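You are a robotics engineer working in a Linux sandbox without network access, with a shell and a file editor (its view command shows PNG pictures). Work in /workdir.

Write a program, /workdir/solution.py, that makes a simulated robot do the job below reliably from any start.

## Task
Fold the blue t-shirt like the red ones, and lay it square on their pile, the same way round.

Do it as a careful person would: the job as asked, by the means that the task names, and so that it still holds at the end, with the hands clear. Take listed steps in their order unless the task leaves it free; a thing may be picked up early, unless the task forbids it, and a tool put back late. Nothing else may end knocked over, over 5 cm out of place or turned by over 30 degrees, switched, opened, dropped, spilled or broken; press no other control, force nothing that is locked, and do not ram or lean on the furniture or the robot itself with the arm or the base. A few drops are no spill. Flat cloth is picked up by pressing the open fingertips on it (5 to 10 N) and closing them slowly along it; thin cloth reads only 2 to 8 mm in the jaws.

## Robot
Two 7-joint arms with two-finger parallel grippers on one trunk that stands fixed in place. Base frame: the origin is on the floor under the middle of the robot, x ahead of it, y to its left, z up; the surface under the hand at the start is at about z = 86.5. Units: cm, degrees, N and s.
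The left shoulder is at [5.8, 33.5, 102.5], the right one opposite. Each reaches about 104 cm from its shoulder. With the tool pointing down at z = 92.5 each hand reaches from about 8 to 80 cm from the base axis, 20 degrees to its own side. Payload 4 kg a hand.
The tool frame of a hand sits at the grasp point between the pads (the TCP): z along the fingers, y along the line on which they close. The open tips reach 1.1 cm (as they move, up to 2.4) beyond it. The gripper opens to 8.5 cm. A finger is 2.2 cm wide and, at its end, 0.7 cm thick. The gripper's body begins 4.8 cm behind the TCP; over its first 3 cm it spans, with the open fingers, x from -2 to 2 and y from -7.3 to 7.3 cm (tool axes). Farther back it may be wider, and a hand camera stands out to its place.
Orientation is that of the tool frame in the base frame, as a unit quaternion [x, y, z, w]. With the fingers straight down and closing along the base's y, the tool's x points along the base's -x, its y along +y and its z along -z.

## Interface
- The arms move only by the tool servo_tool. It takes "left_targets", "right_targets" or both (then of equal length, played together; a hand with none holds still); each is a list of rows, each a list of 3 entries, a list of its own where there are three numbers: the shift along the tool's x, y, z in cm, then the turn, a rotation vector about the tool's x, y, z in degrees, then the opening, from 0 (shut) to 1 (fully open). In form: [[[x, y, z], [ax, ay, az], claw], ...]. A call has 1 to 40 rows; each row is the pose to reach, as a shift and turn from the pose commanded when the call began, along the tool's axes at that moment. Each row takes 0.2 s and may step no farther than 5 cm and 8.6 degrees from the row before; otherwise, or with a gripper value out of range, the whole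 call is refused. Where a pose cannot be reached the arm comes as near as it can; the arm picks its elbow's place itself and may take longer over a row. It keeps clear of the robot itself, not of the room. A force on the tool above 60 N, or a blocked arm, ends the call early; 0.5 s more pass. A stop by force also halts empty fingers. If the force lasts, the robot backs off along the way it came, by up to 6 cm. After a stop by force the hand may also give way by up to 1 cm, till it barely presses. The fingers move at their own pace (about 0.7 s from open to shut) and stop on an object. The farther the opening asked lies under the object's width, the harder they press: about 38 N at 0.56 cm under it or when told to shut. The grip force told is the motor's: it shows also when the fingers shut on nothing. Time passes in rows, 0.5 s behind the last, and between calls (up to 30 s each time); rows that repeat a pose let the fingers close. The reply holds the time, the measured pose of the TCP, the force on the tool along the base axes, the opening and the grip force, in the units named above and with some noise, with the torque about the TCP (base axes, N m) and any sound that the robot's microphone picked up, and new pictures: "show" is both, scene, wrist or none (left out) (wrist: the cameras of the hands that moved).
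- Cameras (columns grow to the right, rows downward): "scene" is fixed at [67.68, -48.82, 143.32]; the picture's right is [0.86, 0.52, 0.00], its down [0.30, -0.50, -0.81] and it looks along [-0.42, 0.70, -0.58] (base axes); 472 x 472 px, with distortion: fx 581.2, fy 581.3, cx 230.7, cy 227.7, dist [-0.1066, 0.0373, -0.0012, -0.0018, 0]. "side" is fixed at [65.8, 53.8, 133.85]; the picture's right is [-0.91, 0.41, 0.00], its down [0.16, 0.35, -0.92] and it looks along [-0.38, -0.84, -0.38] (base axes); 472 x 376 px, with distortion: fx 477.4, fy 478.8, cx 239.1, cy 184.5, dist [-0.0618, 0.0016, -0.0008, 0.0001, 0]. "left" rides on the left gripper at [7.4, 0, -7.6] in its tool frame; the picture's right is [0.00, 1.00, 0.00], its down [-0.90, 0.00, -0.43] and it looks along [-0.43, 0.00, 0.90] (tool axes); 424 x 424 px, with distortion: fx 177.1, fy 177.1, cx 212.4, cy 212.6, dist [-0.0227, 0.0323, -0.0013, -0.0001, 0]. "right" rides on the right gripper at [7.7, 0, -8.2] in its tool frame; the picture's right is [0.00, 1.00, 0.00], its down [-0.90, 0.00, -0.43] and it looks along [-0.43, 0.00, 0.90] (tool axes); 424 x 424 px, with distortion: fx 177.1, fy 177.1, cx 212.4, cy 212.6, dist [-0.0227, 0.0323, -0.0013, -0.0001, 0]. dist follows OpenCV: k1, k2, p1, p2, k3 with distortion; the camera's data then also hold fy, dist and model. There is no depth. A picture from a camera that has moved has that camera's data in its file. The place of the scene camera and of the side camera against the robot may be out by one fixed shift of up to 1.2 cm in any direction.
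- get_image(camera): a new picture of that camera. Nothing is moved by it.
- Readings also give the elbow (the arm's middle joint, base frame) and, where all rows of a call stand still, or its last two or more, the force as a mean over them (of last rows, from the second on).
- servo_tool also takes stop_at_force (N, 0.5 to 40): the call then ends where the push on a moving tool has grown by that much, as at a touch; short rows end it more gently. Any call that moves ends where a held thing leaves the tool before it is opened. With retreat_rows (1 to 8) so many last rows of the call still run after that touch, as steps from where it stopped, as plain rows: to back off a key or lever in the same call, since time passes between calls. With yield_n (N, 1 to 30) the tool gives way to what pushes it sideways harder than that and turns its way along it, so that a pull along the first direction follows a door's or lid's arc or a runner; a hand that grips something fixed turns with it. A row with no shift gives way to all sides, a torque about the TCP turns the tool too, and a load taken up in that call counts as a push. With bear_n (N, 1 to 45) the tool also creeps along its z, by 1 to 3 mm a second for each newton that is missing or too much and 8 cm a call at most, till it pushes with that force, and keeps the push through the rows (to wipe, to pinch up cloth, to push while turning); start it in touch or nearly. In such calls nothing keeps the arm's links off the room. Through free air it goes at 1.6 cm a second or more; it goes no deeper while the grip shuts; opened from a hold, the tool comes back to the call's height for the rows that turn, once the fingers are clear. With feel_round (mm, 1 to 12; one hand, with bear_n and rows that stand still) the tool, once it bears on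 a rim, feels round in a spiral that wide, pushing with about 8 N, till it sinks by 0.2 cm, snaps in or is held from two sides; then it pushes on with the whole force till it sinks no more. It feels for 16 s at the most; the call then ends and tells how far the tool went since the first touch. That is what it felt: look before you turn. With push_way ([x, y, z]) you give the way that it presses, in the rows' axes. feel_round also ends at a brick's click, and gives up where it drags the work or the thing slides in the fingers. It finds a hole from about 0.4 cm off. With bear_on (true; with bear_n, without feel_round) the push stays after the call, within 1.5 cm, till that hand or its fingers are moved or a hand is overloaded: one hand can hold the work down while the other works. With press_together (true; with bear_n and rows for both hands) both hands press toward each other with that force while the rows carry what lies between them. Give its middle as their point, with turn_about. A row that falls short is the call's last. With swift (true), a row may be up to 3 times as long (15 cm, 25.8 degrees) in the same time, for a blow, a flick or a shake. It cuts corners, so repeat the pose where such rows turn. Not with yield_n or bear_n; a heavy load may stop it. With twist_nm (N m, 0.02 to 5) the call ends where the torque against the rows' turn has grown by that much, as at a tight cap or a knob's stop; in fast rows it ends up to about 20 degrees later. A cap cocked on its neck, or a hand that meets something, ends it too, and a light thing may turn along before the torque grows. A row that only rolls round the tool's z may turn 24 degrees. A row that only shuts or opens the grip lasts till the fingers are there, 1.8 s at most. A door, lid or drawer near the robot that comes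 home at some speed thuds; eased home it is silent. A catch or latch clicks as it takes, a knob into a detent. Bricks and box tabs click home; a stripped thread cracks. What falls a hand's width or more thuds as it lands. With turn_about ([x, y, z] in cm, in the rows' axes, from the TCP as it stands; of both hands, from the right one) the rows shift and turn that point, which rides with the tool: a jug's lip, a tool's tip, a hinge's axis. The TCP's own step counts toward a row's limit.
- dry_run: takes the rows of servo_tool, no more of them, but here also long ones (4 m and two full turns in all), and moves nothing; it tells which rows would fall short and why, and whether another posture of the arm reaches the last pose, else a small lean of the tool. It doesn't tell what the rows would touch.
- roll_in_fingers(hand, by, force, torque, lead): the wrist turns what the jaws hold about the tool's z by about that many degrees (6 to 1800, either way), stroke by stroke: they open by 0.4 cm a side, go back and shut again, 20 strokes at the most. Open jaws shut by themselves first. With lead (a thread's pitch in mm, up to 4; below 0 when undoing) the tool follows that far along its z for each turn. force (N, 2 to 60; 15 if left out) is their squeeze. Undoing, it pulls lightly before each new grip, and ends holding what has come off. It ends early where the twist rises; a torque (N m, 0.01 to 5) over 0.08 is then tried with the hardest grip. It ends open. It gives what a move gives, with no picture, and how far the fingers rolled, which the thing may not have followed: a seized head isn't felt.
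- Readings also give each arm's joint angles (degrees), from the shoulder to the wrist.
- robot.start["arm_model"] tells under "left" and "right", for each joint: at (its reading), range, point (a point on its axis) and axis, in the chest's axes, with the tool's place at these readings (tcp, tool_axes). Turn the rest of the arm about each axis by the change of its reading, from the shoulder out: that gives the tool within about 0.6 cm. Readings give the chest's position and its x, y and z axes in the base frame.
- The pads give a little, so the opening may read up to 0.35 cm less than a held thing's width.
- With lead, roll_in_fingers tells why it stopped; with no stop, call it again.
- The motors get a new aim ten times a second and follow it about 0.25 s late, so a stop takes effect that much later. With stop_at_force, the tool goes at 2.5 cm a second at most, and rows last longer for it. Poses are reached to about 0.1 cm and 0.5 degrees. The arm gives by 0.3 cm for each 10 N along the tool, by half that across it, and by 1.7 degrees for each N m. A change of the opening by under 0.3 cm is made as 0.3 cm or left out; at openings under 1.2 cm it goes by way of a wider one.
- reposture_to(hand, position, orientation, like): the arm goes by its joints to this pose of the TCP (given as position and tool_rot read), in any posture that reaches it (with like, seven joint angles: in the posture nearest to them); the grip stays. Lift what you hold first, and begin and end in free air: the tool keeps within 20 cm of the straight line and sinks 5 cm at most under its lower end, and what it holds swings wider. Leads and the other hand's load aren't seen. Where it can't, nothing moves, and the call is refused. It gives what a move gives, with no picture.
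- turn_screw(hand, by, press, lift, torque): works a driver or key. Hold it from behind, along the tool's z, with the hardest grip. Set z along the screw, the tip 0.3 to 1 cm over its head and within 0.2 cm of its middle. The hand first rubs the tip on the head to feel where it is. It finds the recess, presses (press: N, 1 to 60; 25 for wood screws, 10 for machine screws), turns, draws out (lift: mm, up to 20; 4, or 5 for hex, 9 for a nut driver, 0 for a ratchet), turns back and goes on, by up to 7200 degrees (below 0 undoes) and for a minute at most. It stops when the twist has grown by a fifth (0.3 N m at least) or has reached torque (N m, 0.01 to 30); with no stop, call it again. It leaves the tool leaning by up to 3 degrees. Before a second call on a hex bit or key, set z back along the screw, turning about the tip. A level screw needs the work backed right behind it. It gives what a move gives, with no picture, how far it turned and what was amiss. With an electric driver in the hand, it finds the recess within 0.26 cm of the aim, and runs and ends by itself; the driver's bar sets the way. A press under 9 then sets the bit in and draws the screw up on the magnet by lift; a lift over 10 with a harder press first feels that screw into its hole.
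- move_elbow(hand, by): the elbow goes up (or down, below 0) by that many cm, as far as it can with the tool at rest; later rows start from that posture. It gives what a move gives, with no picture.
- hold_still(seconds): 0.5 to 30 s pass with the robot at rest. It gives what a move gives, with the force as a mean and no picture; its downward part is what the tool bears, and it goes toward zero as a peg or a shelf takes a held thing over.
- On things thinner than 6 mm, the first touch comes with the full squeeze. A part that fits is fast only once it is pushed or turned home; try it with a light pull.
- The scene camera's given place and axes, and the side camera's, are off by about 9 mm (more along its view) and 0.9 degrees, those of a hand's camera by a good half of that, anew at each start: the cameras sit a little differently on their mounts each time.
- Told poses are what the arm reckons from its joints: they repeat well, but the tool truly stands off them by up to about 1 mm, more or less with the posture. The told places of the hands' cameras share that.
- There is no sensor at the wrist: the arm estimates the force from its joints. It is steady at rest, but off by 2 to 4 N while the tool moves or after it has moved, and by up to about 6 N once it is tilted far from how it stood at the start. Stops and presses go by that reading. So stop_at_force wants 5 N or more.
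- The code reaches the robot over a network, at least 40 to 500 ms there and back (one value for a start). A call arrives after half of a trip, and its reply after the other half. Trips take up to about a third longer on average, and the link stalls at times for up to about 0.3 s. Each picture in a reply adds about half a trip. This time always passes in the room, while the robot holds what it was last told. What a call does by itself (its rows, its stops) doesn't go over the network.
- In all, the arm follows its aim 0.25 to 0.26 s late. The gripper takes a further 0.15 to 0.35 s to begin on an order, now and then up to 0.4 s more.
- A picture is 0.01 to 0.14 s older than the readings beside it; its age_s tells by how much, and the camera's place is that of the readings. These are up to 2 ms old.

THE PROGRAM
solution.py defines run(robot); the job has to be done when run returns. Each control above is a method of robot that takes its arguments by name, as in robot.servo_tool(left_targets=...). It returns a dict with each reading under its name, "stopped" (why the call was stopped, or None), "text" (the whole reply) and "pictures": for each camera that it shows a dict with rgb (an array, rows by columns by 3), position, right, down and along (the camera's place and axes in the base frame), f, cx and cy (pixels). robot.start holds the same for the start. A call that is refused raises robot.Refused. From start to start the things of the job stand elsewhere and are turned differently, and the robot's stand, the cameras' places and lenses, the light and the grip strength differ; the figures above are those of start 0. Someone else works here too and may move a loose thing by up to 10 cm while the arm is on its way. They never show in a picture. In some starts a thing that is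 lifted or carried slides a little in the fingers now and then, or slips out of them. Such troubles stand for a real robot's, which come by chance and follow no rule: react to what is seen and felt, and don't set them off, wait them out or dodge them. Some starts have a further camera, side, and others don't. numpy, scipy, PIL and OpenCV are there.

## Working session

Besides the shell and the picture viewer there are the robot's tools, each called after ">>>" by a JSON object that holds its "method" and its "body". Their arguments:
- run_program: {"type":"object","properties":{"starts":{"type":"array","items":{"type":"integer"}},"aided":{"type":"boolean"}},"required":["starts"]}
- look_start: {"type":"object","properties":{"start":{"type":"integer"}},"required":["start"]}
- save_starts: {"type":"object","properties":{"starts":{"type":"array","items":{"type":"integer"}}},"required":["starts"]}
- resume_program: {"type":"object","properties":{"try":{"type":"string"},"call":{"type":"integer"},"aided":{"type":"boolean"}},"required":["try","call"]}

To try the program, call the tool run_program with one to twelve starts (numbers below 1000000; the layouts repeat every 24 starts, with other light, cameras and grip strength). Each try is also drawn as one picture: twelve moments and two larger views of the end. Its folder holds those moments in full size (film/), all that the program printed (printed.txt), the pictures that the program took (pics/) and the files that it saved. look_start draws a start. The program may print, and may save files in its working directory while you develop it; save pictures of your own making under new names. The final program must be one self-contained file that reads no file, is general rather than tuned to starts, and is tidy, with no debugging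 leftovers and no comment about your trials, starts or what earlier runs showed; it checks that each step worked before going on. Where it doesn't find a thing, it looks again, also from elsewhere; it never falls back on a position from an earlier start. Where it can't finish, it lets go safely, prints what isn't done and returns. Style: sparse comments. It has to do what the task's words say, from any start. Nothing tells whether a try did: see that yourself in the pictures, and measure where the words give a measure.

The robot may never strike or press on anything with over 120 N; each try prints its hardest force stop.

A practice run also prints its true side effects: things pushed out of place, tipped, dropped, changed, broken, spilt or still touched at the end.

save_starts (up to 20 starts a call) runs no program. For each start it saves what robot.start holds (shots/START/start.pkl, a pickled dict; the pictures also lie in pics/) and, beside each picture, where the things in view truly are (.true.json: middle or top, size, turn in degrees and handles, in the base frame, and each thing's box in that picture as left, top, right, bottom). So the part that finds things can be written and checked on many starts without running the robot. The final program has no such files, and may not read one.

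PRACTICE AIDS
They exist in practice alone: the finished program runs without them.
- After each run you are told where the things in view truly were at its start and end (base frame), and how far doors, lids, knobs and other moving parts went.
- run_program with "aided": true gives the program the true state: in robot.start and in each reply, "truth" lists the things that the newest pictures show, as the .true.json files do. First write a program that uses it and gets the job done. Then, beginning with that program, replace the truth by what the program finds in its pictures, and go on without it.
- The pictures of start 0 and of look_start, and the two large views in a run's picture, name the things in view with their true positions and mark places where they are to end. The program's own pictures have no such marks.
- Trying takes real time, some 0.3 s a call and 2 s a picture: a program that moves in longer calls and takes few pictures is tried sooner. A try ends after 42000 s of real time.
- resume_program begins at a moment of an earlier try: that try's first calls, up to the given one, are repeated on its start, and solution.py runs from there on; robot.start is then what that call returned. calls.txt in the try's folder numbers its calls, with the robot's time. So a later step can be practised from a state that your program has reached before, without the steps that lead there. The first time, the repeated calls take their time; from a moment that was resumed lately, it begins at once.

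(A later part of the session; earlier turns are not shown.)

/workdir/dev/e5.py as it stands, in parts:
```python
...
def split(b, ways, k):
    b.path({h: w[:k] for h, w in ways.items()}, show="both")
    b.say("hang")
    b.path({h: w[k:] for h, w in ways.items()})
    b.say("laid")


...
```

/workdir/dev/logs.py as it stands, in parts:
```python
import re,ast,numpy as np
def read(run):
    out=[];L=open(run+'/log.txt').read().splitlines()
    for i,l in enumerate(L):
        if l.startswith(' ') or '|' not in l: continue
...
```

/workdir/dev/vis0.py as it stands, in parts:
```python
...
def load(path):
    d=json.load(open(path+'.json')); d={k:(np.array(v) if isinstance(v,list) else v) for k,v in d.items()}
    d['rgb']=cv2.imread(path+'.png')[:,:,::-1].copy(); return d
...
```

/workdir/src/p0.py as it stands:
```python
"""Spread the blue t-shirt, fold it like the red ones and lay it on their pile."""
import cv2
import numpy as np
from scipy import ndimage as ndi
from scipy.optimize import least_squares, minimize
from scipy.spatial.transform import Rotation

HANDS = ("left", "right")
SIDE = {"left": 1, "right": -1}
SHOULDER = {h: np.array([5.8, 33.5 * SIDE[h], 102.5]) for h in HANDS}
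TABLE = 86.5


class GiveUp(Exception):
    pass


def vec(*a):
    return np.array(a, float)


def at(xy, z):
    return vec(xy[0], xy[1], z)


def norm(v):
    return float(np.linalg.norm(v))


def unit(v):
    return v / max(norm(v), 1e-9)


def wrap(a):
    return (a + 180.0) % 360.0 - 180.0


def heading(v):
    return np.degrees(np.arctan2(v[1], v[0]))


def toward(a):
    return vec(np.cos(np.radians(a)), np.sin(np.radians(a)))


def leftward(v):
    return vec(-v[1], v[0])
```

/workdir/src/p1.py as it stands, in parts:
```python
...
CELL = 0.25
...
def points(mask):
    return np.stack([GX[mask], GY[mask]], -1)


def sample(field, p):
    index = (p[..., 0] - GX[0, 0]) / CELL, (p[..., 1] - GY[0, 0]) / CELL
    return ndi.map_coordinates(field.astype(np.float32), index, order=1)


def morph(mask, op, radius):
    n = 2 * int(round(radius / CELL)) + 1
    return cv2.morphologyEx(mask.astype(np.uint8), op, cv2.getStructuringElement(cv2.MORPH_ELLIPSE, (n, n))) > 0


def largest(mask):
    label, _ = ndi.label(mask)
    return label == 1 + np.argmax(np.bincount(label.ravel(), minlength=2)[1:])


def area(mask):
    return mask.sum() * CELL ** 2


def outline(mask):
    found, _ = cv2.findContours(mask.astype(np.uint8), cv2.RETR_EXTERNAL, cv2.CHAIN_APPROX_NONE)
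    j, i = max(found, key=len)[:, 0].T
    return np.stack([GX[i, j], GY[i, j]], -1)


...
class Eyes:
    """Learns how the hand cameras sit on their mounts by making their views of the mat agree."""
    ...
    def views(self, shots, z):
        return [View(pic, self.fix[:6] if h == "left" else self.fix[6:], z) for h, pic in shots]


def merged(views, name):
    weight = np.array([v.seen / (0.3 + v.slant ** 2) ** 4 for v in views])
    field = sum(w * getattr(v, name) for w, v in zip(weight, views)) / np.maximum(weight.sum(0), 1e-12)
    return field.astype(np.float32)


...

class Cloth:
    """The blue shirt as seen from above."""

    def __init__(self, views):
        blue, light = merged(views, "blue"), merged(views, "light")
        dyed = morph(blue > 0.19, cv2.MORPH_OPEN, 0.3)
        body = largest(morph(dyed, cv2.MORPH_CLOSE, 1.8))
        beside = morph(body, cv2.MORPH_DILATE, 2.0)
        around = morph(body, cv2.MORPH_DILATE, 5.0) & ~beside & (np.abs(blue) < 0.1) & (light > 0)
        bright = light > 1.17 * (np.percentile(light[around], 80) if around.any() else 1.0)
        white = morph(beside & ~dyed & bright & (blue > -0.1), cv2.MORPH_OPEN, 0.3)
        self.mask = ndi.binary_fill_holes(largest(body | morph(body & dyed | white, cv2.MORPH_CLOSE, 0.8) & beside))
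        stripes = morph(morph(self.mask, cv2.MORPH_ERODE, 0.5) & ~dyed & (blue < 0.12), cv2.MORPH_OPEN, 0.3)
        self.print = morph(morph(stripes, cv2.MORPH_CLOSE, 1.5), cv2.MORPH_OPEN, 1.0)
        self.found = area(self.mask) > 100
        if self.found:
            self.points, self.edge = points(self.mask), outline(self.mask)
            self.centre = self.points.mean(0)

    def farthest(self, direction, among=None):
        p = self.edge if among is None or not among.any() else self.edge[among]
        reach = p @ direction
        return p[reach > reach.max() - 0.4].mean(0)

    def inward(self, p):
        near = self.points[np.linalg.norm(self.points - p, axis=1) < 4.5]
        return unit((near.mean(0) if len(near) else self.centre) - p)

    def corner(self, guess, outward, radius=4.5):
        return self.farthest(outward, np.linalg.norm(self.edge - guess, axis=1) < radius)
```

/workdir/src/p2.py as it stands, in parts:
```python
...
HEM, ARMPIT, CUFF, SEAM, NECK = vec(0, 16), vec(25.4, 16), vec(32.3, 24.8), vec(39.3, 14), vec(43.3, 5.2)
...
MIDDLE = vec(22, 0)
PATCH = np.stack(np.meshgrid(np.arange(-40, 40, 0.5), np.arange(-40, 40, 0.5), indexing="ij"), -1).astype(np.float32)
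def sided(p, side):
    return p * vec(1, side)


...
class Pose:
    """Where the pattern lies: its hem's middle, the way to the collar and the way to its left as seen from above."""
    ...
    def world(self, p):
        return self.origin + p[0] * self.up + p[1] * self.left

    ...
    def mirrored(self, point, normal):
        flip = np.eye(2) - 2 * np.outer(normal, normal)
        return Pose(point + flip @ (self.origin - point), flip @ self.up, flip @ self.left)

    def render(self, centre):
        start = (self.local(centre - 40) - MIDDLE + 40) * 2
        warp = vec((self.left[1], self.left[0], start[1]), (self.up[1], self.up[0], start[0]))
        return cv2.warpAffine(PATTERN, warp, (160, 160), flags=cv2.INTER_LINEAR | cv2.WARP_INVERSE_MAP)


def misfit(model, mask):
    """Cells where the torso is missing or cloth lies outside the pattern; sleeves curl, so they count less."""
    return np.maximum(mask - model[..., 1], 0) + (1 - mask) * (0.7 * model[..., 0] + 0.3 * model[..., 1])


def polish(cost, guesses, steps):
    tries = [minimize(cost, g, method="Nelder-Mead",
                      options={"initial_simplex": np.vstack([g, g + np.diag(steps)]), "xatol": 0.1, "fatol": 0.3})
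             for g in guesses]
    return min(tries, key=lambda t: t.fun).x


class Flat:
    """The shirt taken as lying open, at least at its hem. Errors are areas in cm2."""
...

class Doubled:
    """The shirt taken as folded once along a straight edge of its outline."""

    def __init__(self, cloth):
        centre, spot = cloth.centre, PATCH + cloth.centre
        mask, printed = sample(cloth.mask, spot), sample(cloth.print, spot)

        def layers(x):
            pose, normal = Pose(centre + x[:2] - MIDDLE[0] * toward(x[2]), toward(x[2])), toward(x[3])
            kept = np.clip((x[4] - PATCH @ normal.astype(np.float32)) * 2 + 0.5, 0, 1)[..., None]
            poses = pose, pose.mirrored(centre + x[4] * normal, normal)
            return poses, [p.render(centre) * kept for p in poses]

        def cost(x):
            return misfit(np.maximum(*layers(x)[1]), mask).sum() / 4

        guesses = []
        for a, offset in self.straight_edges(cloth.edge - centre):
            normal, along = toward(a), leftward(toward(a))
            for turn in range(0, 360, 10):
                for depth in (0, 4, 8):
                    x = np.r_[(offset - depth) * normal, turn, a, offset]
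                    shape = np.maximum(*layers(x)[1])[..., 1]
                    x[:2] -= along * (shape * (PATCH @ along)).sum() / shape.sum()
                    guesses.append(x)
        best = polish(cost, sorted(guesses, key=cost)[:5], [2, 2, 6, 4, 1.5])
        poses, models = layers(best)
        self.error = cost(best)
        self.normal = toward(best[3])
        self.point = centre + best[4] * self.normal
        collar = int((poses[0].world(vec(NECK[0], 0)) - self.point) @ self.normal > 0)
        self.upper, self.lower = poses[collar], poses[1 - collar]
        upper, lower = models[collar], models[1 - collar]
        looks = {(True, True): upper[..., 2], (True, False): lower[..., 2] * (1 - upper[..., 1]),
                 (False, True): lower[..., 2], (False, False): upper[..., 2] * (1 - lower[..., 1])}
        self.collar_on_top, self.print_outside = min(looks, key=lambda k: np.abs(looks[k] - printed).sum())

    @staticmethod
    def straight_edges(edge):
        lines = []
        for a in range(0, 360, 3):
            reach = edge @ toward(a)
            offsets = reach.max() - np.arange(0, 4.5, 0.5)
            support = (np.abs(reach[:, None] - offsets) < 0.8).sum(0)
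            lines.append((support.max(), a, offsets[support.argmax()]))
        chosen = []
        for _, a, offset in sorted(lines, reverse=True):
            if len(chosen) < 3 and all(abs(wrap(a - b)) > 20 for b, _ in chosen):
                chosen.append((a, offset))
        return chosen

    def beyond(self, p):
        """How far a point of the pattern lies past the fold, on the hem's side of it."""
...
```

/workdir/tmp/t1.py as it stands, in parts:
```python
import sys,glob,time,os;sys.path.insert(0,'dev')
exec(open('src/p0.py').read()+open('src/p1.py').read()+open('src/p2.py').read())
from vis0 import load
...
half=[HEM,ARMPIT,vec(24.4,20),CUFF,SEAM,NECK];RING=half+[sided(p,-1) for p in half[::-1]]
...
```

```bash
cd /workdir; python3 - <<'E'
import re
s=open('src/p0.py').read()
s=s.replace('''class GiveUp(Exception):
    pass
''','''class GiveUp(Exception):
    """The job can't be finished."""


class Mishap(Exception):
    """A step went wrong; a new look tells how to go on."""
''')
open('src/p0.py','w').write(s)
s=open('src/p1.py').read()
i=s.index('class Cloth:')
s=s[:i]+'''class Cloth:
    """The blue shirt, or the red pile, as seen from above."""

    def __init__(self, views, dye="blue", within=True):
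        blue, self.light = merged(views, "blue"), merged(views, "light")
        dyed = morph((blue > 0.19 if dye == "blue" else merged(views, "red") > 0.3) & within, cv2.MORPH_OPEN, 0.3)
        body = largest(morph(dyed, cv2.MORPH_CLOSE, 1.8))
        beside = morph(body, cv2.MORPH_DILATE, 2.0)
        around = morph(body, cv2.MORPH_DILATE, 5.0) & ~beside & (np.abs(blue) < 0.1) & (self.light > 0)
        bright = self.light > 1.17 * (np.percentile(self.light[around], 80) if around.any() else 1.0)
        white = morph(beside & ~dyed & bright & (blue > -0.1) & within, cv2.MORPH_OPEN, 0.3)
        self.mask = ndi.binary_fill_holes(largest(body | morph(body & dyed | white, cv2.MORPH_CLOSE, 0.8) & beside))
        self.stripes = morph(morph(self.mask, cv2.MORPH_ERODE, 0.5) & ~dyed & (blue < 0.12), cv2.MORPH_OPEN, 0.3)
        self.print = morph(morph(self.stripes, cv2.MORPH_CLOSE, 1.5), cv2.MORPH_OPEN, 1.0)
        self.found = area(self.mask) > 100
        if self.found:
            self.points, self.edge = points(self.mask), outline(self.mask)
            self.centre = self.points.mean(0)

    def around(self, p, radius):
        return np.linalg.norm(self.points - p, axis=1) < radius

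    def farthest(self, direction, among=None):
        p = self.edge if among is None or not among.any() else self.edge[among]
        reach = p @ direction
        return p[reach > reach.max() - 0.4].mean(0)

    def corner(self, guess, outward, radius=4.5):
        gap = np.linalg.norm(self.edge - guess, axis=1)
        return self.farthest(outward, gap < max(radius, gap.min() + 2))

    def inward(self, p, radius=4.5):
        near = self.points[self.around(p, radius)]
        return unit((near.mean(0) if len(near) else self.centre) - p)

    def free_corner(self, shunned=()):
        """The square, smooth, outlying corner of a crumpled garment: a cuff's or the hem's."""
        shade = np.log(self.light[self.mask] + 1e-3)
        core = morph(self.mask, cv2.MORPH_ERODE, 0.5)[self.mask]

        def flaw(p):
            fill = self.around(p, 3.0).sum() * CELL ** 2 / (9 * np.pi)
            patch = shade[core & self.around(p, 3.5)]
            rough = patch.std() if len(patch) > 9 else 1.0
            outlying = min(norm(p - self.centre), 11.0)
            return abs(fill - 0.28) + 0.7 * rough - 0.02 * outlying + any(norm(p - q) < 4 for q in shunned)
        return min(self.edge, key=flaw)


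class Box:
    """The upright-standing rectangle round a folded garment; up is the side nearest to the robot's x."""

    def __init__(self, cloth):
        angle = cv2.minAreaRect(cloth.edge.astype(np.float32))[2]
        self.up = toward((angle + 45) % 90 - 45)
        self.left = leftward(self.up)
        axes = np.array([self.up, self.left])
        local = cloth.points @ axes.T
        share = 0.03
        low, high = np.quantile(local, [share, 1 - share], axis=0)
        self.size = (high - low) / (1 - 2 * share)
        self.centre = (high + low) / 2 @ axes
        self.overhang = (np.abs(local - (high + low) / 2) - self.size / 2).max()
        self.fill = area(cloth.mask) / self.size.prod()

    def place(self, along, across):
        return self.centre + along * self.up + across * self.left

    def covers(self, p, margin=0.0):
        return bool(np.all(np.abs(np.array([self.up, self.left]) @ (p[:2] - self.centre)) < self.size / 2 + margin))
'''
s=s.replace("The upright-standing rectangle round a folded garment; up is the side nearest to the robot's x.","The rectangle that a folded garment fills; up is its direction nearest to the robot's x.")
open('src/p1.py','w').write(s)
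s=open('src/p2.py').read()
i=s.index('class Doubled:')
s=s[:i]+'''class Doubled:
    """The shirt taken as folded once along a long side of its outline."""

    def __init__(self, cloth):
        centre = cloth.centre
        mask = sample(cloth.mask, PATCH + centre)

        def poses(x):
            pose = Pose(centre + x[:2] - MIDDLE[0] * toward(x[2]), toward(x[2]))
            return pose, pose.mirrored(centre + x[4] * toward(x[3]), toward(x[3]))

        def model(x):
            kept = np.clip((x[4] - PATCH @ toward(x[3]).astype(np.float32)) * 2 + 0.5, 0, 1)[..., None]
            return np.maximum(*[p.render(centre) for p in poses(x)]) * kept

        def cost(x):
            return misfit(model(x), mask).sum() / 4

        guesses = []
        for a, offset in self.long_sides(cloth.edge - centre):
            normal, along = toward(a), leftward(toward(a))
            for turn in range(0, 360, 10):
                for depth in (0, 4, 8):
                    x = np.r_[(offset - depth) * normal, turn, a, offset]
                    shape = model(x)[..., 1]
                    x[:2] -= along * (shape * (PATCH @ along)).sum() / shape.sum()
                    guesses.append(x)
        best = polish(cost, sorted(guesses, key=cost)[:6], [2, 2, 6, 4, 1.5])
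        self.error = cost(best)
        self.cuffs = []
        for side in (1, -1):
            pose = min(poses(best), key=lambda p: p.world(sided(CUFF, side)) @ toward(best[3]))
            tip = pose.world(sided(CUFF, side))
            self.cuffs.append((tip, unit(tip - pose.world(sided(vec(30, 12), side)))))

    @staticmethod
    def long_sides(edge):
        hull = cv2.approxPolyDP(cv2.convexHull(edge.astype(np.float32)), 2.5, True)[:, 0]
        sides = sorted(zip(hull, np.roll(hull, 1, 0)), key=lambda s: -norm(s[0] - s[1]))[:2]
        for a, b in sides:
            normal = unit(leftward(b - a))
            normal *= np.sign(a @ normal)
            for turn in (-6, 0, 6):
                yield heading(normal) + turn, a @ normal - 2.0
'''
open('src/p2.py','w').write(s)
E
cat > src/p3.py <<'E'


# ---------------------------------------------------------------- the arms

TIP = 2.45
UPPER_ARM, FOREARM, WRIST = 42.1, 31.4, 31.0
# Balls that cover a hand (camera, gripper, wrist): x, y, z in the tool frame, and radius.
BULK = np.array([[10, 4, -9.5, 1.2], [10, -4, -9.5, 1.2], [0, 4, -8, 3.2], [0, -4, -8, 3.2],
                 [0, 0, -16, 4.7], [0, 0, -WRIST, 6]])
LEANS = np.stack(np.meshgrid(*[np.arange(-110, 111, 2.5)] * 2), -1).reshape(-1, 2)
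UPRIGHT = vec(0, 0)
UP = vec(0, 0, 1)
BITE = 0.45


def tool_axes(yaw, lean):
    """The camera at heading yaw, the fingers tipped from straight down by lean, a level vector in degrees."""
    lean = np.asarray(lean, float)
    tipped = Rotation.from_rotvec(np.stack([lean[..., 1], -lean[..., 0], 0 * lean[..., 0]], -1), degrees=True)
    turned = Rotation.from_rotvec(np.multiply.outer(yaw, UP), degrees=True)
    return (tipped * turned).as_matrix() @ np.diag([1.0, -1.0, -1.0])


def high_elbow(arm):
    """The highest place of the elbow, given the wrist's; both from the shoulder."""
    d = np.linalg.norm(arm, axis=-1, keepdims=True)
    along = np.minimum((UPPER_ARM ** 2 - FOREARM ** 2 + d * d) / (2 * d), UPPER_ARM)
    up = UP - arm * arm[..., 2:] / d ** 2
    return arm * along / d + up / np.linalg.norm(up, axis=-1, keepdims=True) * np.sqrt(UPPER_ARM ** 2 - along ** 2)


class Rig:
    """Moves the hands. A pose is (place of the shut fingertips, tool axes, opening)."""

    def __init__(self, robot):
        self.robot, self.state = robot, dict(robot.start)
        self.claw = dict.fromkeys(HANDS, 1.0)
        self.yaw = dict.fromkeys(HANDS, 0.0)
        self.wall = 75.0

    def call(self, name, **args):
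        reply = getattr(self.robot, name)(**args)
        self.state.update(reply)
        return reply

    def axes(self, h):
        return Rotation.from_quat(self.state[h + "_tool_rot"]).as_matrix()

    def tip(self, h):
        return self.state[h + "_position"] + TIP * self.axes(h)[:, 2]

    def holds(self, h):
        return self.claw[h] == 0 and self.state[h + "_opening"] > 0.1

    def strain(self, h, tip, axes, other=None):
        """How far, in cm, poses go past the arm's reach or into the wall, the table or the other hand's half."""
        balls = tip + np.einsum("nij,kj->nki", axes, BULK[:, :3] - TIP * UP)
        arm = balls[:, -1] - SHOULDER[h]
        span = np.linalg.norm(arm, axis=1)
        forearm = arm - high_elbow(arm)
        bend = np.arccos(np.clip((forearm * axes[:, :, 2]).sum(1) / np.linalg.norm(forearm, axis=1), -1, 1))
        excess = [span - 70.5, 31 - span, (np.degrees(bend) - 110) / 2, 15 - balls[:, -1, 0],
                  5 * (balls[..., 0] + BULK[:, 3] - self.wall).max(1),
                  5 * (TABLE + 1.5 + BULK[:, 3] - balls[..., 2]).max(1)]
        if other is not None:
            excess.append(((balls - (tip + other) / 2) @ unit(other - tip) + BULK[:, 3]).max(1))
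        return np.maximum(excess, 0).sum(0)

    def lean_for(self, h, tip, yaw, lean=UPRIGHT, other=None):
        cost = 100 * self.strain(h, tip, tool_axes(yaw, LEANS), other) + np.linalg.norm(LEANS - lean, axis=1)
        return LEANS[cost.argmin()]

    def pose(self, h, tip, yaw, claw, lean=UPRIGHT, other=None):
        return tip, tool_axes(yaw, self.lean_for(h, tip, yaw, lean, other)), claw

    def grip(self, h, tip, closing, lean=UPRIGHT, other=None):
        """Cost, yaw and axes of the best pose that has both fingertips level and closes near the given heading."""
        swing, tilt = (g.ravel() for g in np.meshgrid(np.arange(-130, 131, 5.0), np.arange(-40, 56, 2.5)))
        yaw = heading(tip - SHOULDER[h]) + swing
        leans = (tilt * toward(yaw)).T
        axes = tool_axes(yaw, leans)
        off = (yaw - closing) % 180 - 90
        cost = (20 * self.strain(h, tip, axes, other) + (off / 20) ** 2 + (swing / 90) ** 2
                + ((leans - lean) ** 2).sum(1) / 25 ** 2)
        best = cost.argmin()
        return cost[best], yaw[best], axes[best]

    def play(self, rows, show="none", **options):
        """Sends rows of poses; a move that ends early goes on only if nothing was hit or lost."""
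        held = [h for h in rows if self.holds(h)]
        count, done = len(next(iter(rows.values()))), 0
        while done < count:
            batch, targets = min(40, count - done), {}
            for h in rows:
                start, axes = vec(*self.state[h + "_position"]), self.axes(h)
                targets[h + "_targets"] = [
                    [((tip - TIP * a[:, 2] - start) @ axes).tolist(),
                     Rotation.from_matrix(axes.T @ a).as_rotvec(degrees=True).tolist(), float(claw)]
                    for tip, a, claw in rows[h][done:done + batch]]
            try:
                reply = self.call("servo_tool", show=show if done + batch == count else "none", **targets, **options)
            except self.robot.Refused as why:
                raise Mishap(f"a move was refused: {why}")
            row = re.search(r"row (\d+)", reply["stopped"] or "")
            done += min(int(row.group(1)), batch) if row else batch
            for h in rows:
                self.claw[h] = rows[h][done - 1][2]
            if reply["stopped"]:
                if "left the tool" not in reply["stopped"] or not all(self.holds(h) or self.claw[h] for h in held):
                    raise Mishap(reply["stopped"])
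                if done < count:
                    return self.move({h: rows[h][done:] for h in rows}, show=show, **options)
        return reply

    def move(self, ways, step=4.7, **options):
        """Takes the hands in step with each other through lists of poses."""
        last = {h: (self.tip(h), self.axes(h)) for h in ways}
        rows = {h: [] for h in ways}
        for k in range(max(map(len, ways.values()))):
            legs = {}
            for h, way in ways.items():
                (tip, axes, claw), (old_tip, old_axes) = way[min(k, len(way) - 1)], last[h]
                legs[h] = tip - old_tip, Rotation.from_matrix(old_axes.T @ axes).as_rotvec(), claw
            count = int(max(max((norm(d) + TIP * norm(turn)) / step, np.degrees(norm(turn)) / 8.2)
                            for d, turn, _ in legs.values())) + 1
            for h, (d, turn, claw) in legs.items():
                tip, axes = last[h]
                rows[h] += [(tip + u * d, axes @ Rotation.from_rotvec(u * turn).as_matrix(), claw)
                            for u in np.arange(1, count + 1) / count]
                last[h] = rows[h][-1][:2]
        return self.play(rows, **options)

    def raised(self, h, z, claw):
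        tip = self.tip(h)
        return self.pose(h, at(tip, max(tip[2], z)), *self.twist(h, claw))

    def twist(self, h, claw):
        """The hand's present yaw, the given opening and the present lean."""
        x, _, z = self.axes(h).T
        lean = unit(z[:2]) * np.degrees(np.arccos(np.clip(-z[2], -1, 1)))
        x = tool_axes(0.0, lean).T @ x
        return -heading(x), claw, lean

    def home(self, h):
        """Turns the hand camera outward, where it stays clear of the table when the tool leans to reach."""
        tip = vec(40, 22 * SIDE[h], 118)
        out = heading(tip - SHOULDER[h])
        axes = self.pose(h, tip, out, 1.0)[1]
        self.call("reposture_to", hand=h, position=(tip - TIP * axes[:, 2]).tolist(),
                  orientation=Rotation.from_matrix(axes).as_quat().tolist(), like=[-SIDE[h] * out, 10, 0, 75, 0, 95, 0])

    def raise_elbows(self):
        for h in HANDS:
            arm = self.tip(h) - (TIP + WRIST) * self.axes(h)[:, 2] - SHOULDER[h]
            sag = (SHOULDER[h] + high_elbow(arm))[2] - self.state[h + "_elbow"][2]
            if sag > 5:
                self.call("move_elbow", hand=h, by=float(sag - 1))

    def pinch(self, spots, idle=None, leans=None, claw=BITE):
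        """Pinches up cloth at {hand: (point on the surface, closing heading)} while the idle hand goes its way."""
        ways, goals = dict(idle or {}), {}
        for h, (point, closing) in spots.items():
            other = next((spots[k][0] for k in spots if k != h), None)
            cost, self.yaw[h], axes = self.grip(h, point, closing, (leans or {}).get(h, UPRIGHT), other)
            if cost > 80:
                raise Mishap("the cloth is out of reach there")
            goals[h] = point + 1.1 * abs(axes[2, 0]) * UP, axes
            above = self.pose(h, point + 11 * UP, self.yaw[h], claw, self.lean_of(axes), None if other is None else other + 11 * UP)
            ways[h] = [above, (goals[h][0] + 2.5 * UP, axes, claw)]
        self.move(ways)
        for depth in (0.0, 0.25):
            empty = [h for h in spots if not self.holds(h)]
            if depth and empty:
                self.move({h: [(goals[h][0] + UP, goals[h][1], claw)] * 5 for h in empty})
            if empty:
                self.play({h: self.closing_rows(goals[h][0] - depth * UP, goals[h][1], claw) for h in empty})
        if not all(self.holds(h) for h in spots):
            raise Mishap("the fingers shut on nothing")

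    @staticmethod
    def lean_of(axes):
        z = axes[:, 2]
        return unit(z[:2]) * np.degrees(np.arccos(np.clip(-z[2], -1, 1)))

    @staticmethod
    def closing_rows(tip, axes, claw):
        # The slight rocking keeps the rows short, so the fingers close at an even, slow pace.
        heights = (1.2, 0.4, 0.1, -0.13, -0.08, -0.03, 0, 0, 0, 0, 0, 0)
        shares = (1, 1, 1, 1, 0.8, 0.6, 0.4, 0.2, 0, 0, 0, 0)
        return [(tip + z * UP + 0.15 * (i % 2) * axes[:, 0], axes, claw * share)
                for i, (z, share) in enumerate(zip(heights, shares))]

    def carry(self, paths, turn=0.0, leans=None, **options):
        """Takes held cloth along {hand: [fingertip places]}, the wrists turning with it."""
        ways = {}
        for h, path in paths.items():
            other = next((paths[k] for k in paths if k != h), [None] * len(path))
            self.yaw[h] += turn
            wanted = leans[h] if leans else [UPRIGHT] * len(path)
            ways[h] = [self.pose(h, p, self.yaw[h], 0.0, lean, q) for p, q, lean in zip(path, other, wanted)]
        self.move(ways, **options)
        if not all(self.holds(h) for h in paths):
            raise Mishap("the cloth slipped out of the fingers")

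    def release(self, wipes, claw=BITE):
        """Opens the hands and draws each off along its level wipe, then up."""
        ways = {}
        for h, wipe in wipes.items():
            tip, axes, wipe = self.tip(h), self.axes(h), at(wipe, 0)
            ways[h] = [(tip + u * wipe + z * UP, axes, claw)
                       for u, z in ((0, 0), (0.02, 0), (0.2, 0), (0.45, 0), (0.7, 0), (1, 0.5), (1, 4), (1, 8))]
        self.move(ways)
E
python3 - <<'E'
s=open('/workdir/src/p3.py').read()
s=s.replace('''    def raised(self, h, z, claw):
        tip = self.tip(h)
        return self.pose(h, at(tip, max(tip[2], z)), *self.twist(h, claw))

    def twist(self, h, claw):
        """The hand's present yaw, the given opening and the present lean."""
        x, _, z = self.axes(h).T
        lean = unit(z[:2]) * np.degrees(np.arccos(np.clip(-z[2], -1, 1)))
        x = tool_axes(0.0, lean).T @ x
        return -heading(x), claw, lean
''','''    def at_height(self, h, z, claw):
        yaw, lean = yaw_and_lean(self.axes(h))
        return self.pose(h, at(self.tip(h), z), yaw, claw, lean)
''')
s=s.replace('''    @staticmethod
    def lean_of(axes):
        z = axes[:, 2]
        return unit(z[:2]) * np.degrees(np.arccos(np.clip(-z[2], -1, 1)))

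''','')
s=s.replace('''def high_elbow(arm):''','''def yaw_and_lean(axes):
    lean = unit(axes[:2, 2]) * np.degrees(np.arccos(np.clip(-axes[2, 2], -1, 1)))
    return -heading(axes[:, 0] @ tool_axes(0.0, lean)), lean


def high_elbow(arm):''')
s=s.replace('''            above = self.pose(h, point + 11 * UP, self.yaw[h], claw, self.lean_of(axes), None if other is None else other + 11 * UP)
''','''            above = self.pose(h, point + 11 * UP, self.yaw[h], claw, yaw_and_lean(axes)[1], other)
''')
s=s.replace('''            excess.append(((balls - (tip + other) / 2) @ unit(other - tip) + BULK[:, 3]).max(1))''','''            excess.append(((balls - (tip + other) / 2)[..., :2] @ unit((other - tip)[:2]) + BULK[:, 3]).max(1))''')
open('/workdir/src/p3.py','w').write(s)
s=open('/workdir/src/p0.py').read()
s=s.replace('import cv2\n','import re\n\nimport cv2\n')
open('/workdir/src/p0.py','w').write(s)
E
cat > tmp/t4.py <<'E'
import sys,glob;sys.path[:0]=['dev','tmp']
from t1 import *
import pickle,logs
for s in [0,2,3,6,7,8,9,13,18,23]:
    pics,fix,K=pickle.load(open(f'tmp/heap{s}.pkl','rb'));E=Eyes();E.fix=fix
    cl=Cloth(E.views(pics.items(),87.0));print(s,'heap corner off by %.1f'%norm(cl.free_corner()-K[3][:2]),end=' | ')
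    r=f'runs/008_start{s}';ns=sorted({f.split('/')[-1][:3] for f in glob.glob(r+'/pics/*_left.png')})
    Ks=[d['K'] for d in logs.read(r) if 'K' in d and d['tag']=='view'][2:]
    for n,K in list(zip(ns[3:],Ks))[2:]:
        cl=Cloth(E.views([(h,load(f'{r}/pics/{n}_{h}')) for h in HANDS],87.0));f=Flat(cl);d=Doubled(cl)
        c=cl.free_corner();e=np.linalg.norm(K[:4,:2]-c,axis=1)
        ce=[np.linalg.norm(K[2:4,:2]-cl.corner(*t),axis=1).min() for t in d.cuffs]
        print(f'{n} A{area(cl.mask):.0f} F{f.hem_error:.0f}/{f.top_error:.0f} D{d.error:.0f}({ce[0]:.0f},{ce[1]:.0f}) c{e.argmin()}:{e.min():.0f}',end=' | ',flush=True)
    print()
E
time python3 tmp/t4.py
```

```text
0 heap corner off by 0.9 | 028 A506 F261/630 D247(26,26) c0:0 | 036 A693 F159/545 D263(4,8) c0:0 | 044 A880 F123/482 D107(26,11) c3:6 | 
2 heap corner off by 0.7 | 028 A1066 F224/341 D96(5,1) c3:9 | 037 A1068 F22/333 D54(0,0) c0:0 | 045 A1410 F21/33 D43(3,6) c3:14 | 
3 heap corner off by 0.8 | 024 A1028 F253/311 D93(5,2) c3:18 | 032 A1027 F252/310 D92(5,2) c3:18 | 040 A1059 F87/278 D150(10,29) c2:1 | 
6 heap corner off by 0.8 | 022 A560 F271/577 D168(20,20) c2:1 | 030 A607 F221/595 D186(26,26) c2:2 | 039 A784 F258/474 D133(9,10) c0:4 | 
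7 heap corner off by 0.6 | 024 A786 F195/428 D122(2,12) c1:1 | 033 A1254 F84/145 D187(16,30) c0:2 | 041 A539 F278/594 D162(4,4) c1:1 | 
8 heap corner off by 0.8 | 024 A604 F222/604 D230(31,31) c2:1 | 033 A853 F96/429 D194(22,7) c2:9 | 042 A1292 F29/118 D211(32,18) c2:0 | 
9 heap corner off by 1.1 | 024 A1071 F232/331 D84(4,2) c3:9 | 031 A1074 F230/330 D85(4,1) c2:1 | 
13 heap corner off by 1.2 | 024 A523 F243/632 D205(23,23) c0:0 | 031 A524 F236/637 D213(24,24) c0:0 | 041 A777 F120/479 D148(19,2) c3:1 | 
18 heap corner off by 1.0 | 023 A1021 F231/334 D107(4,1) c2:1 | 033 A1408 F35/61 D285(35,16) c1:1 | 042 A1392 F39/54 D47(4,10) c3:5 | 
23 heap corner off by 0.8 | 024 A570 F202/601 D218(29,29) c0:0 | 033 A637 F159/586 D209(29,31) c0:0 | 042 A544 F268/598 D167(21,21) c3:1 | 
real	0m47.683s
user	0m47.664s
sys	0m0.220s
```

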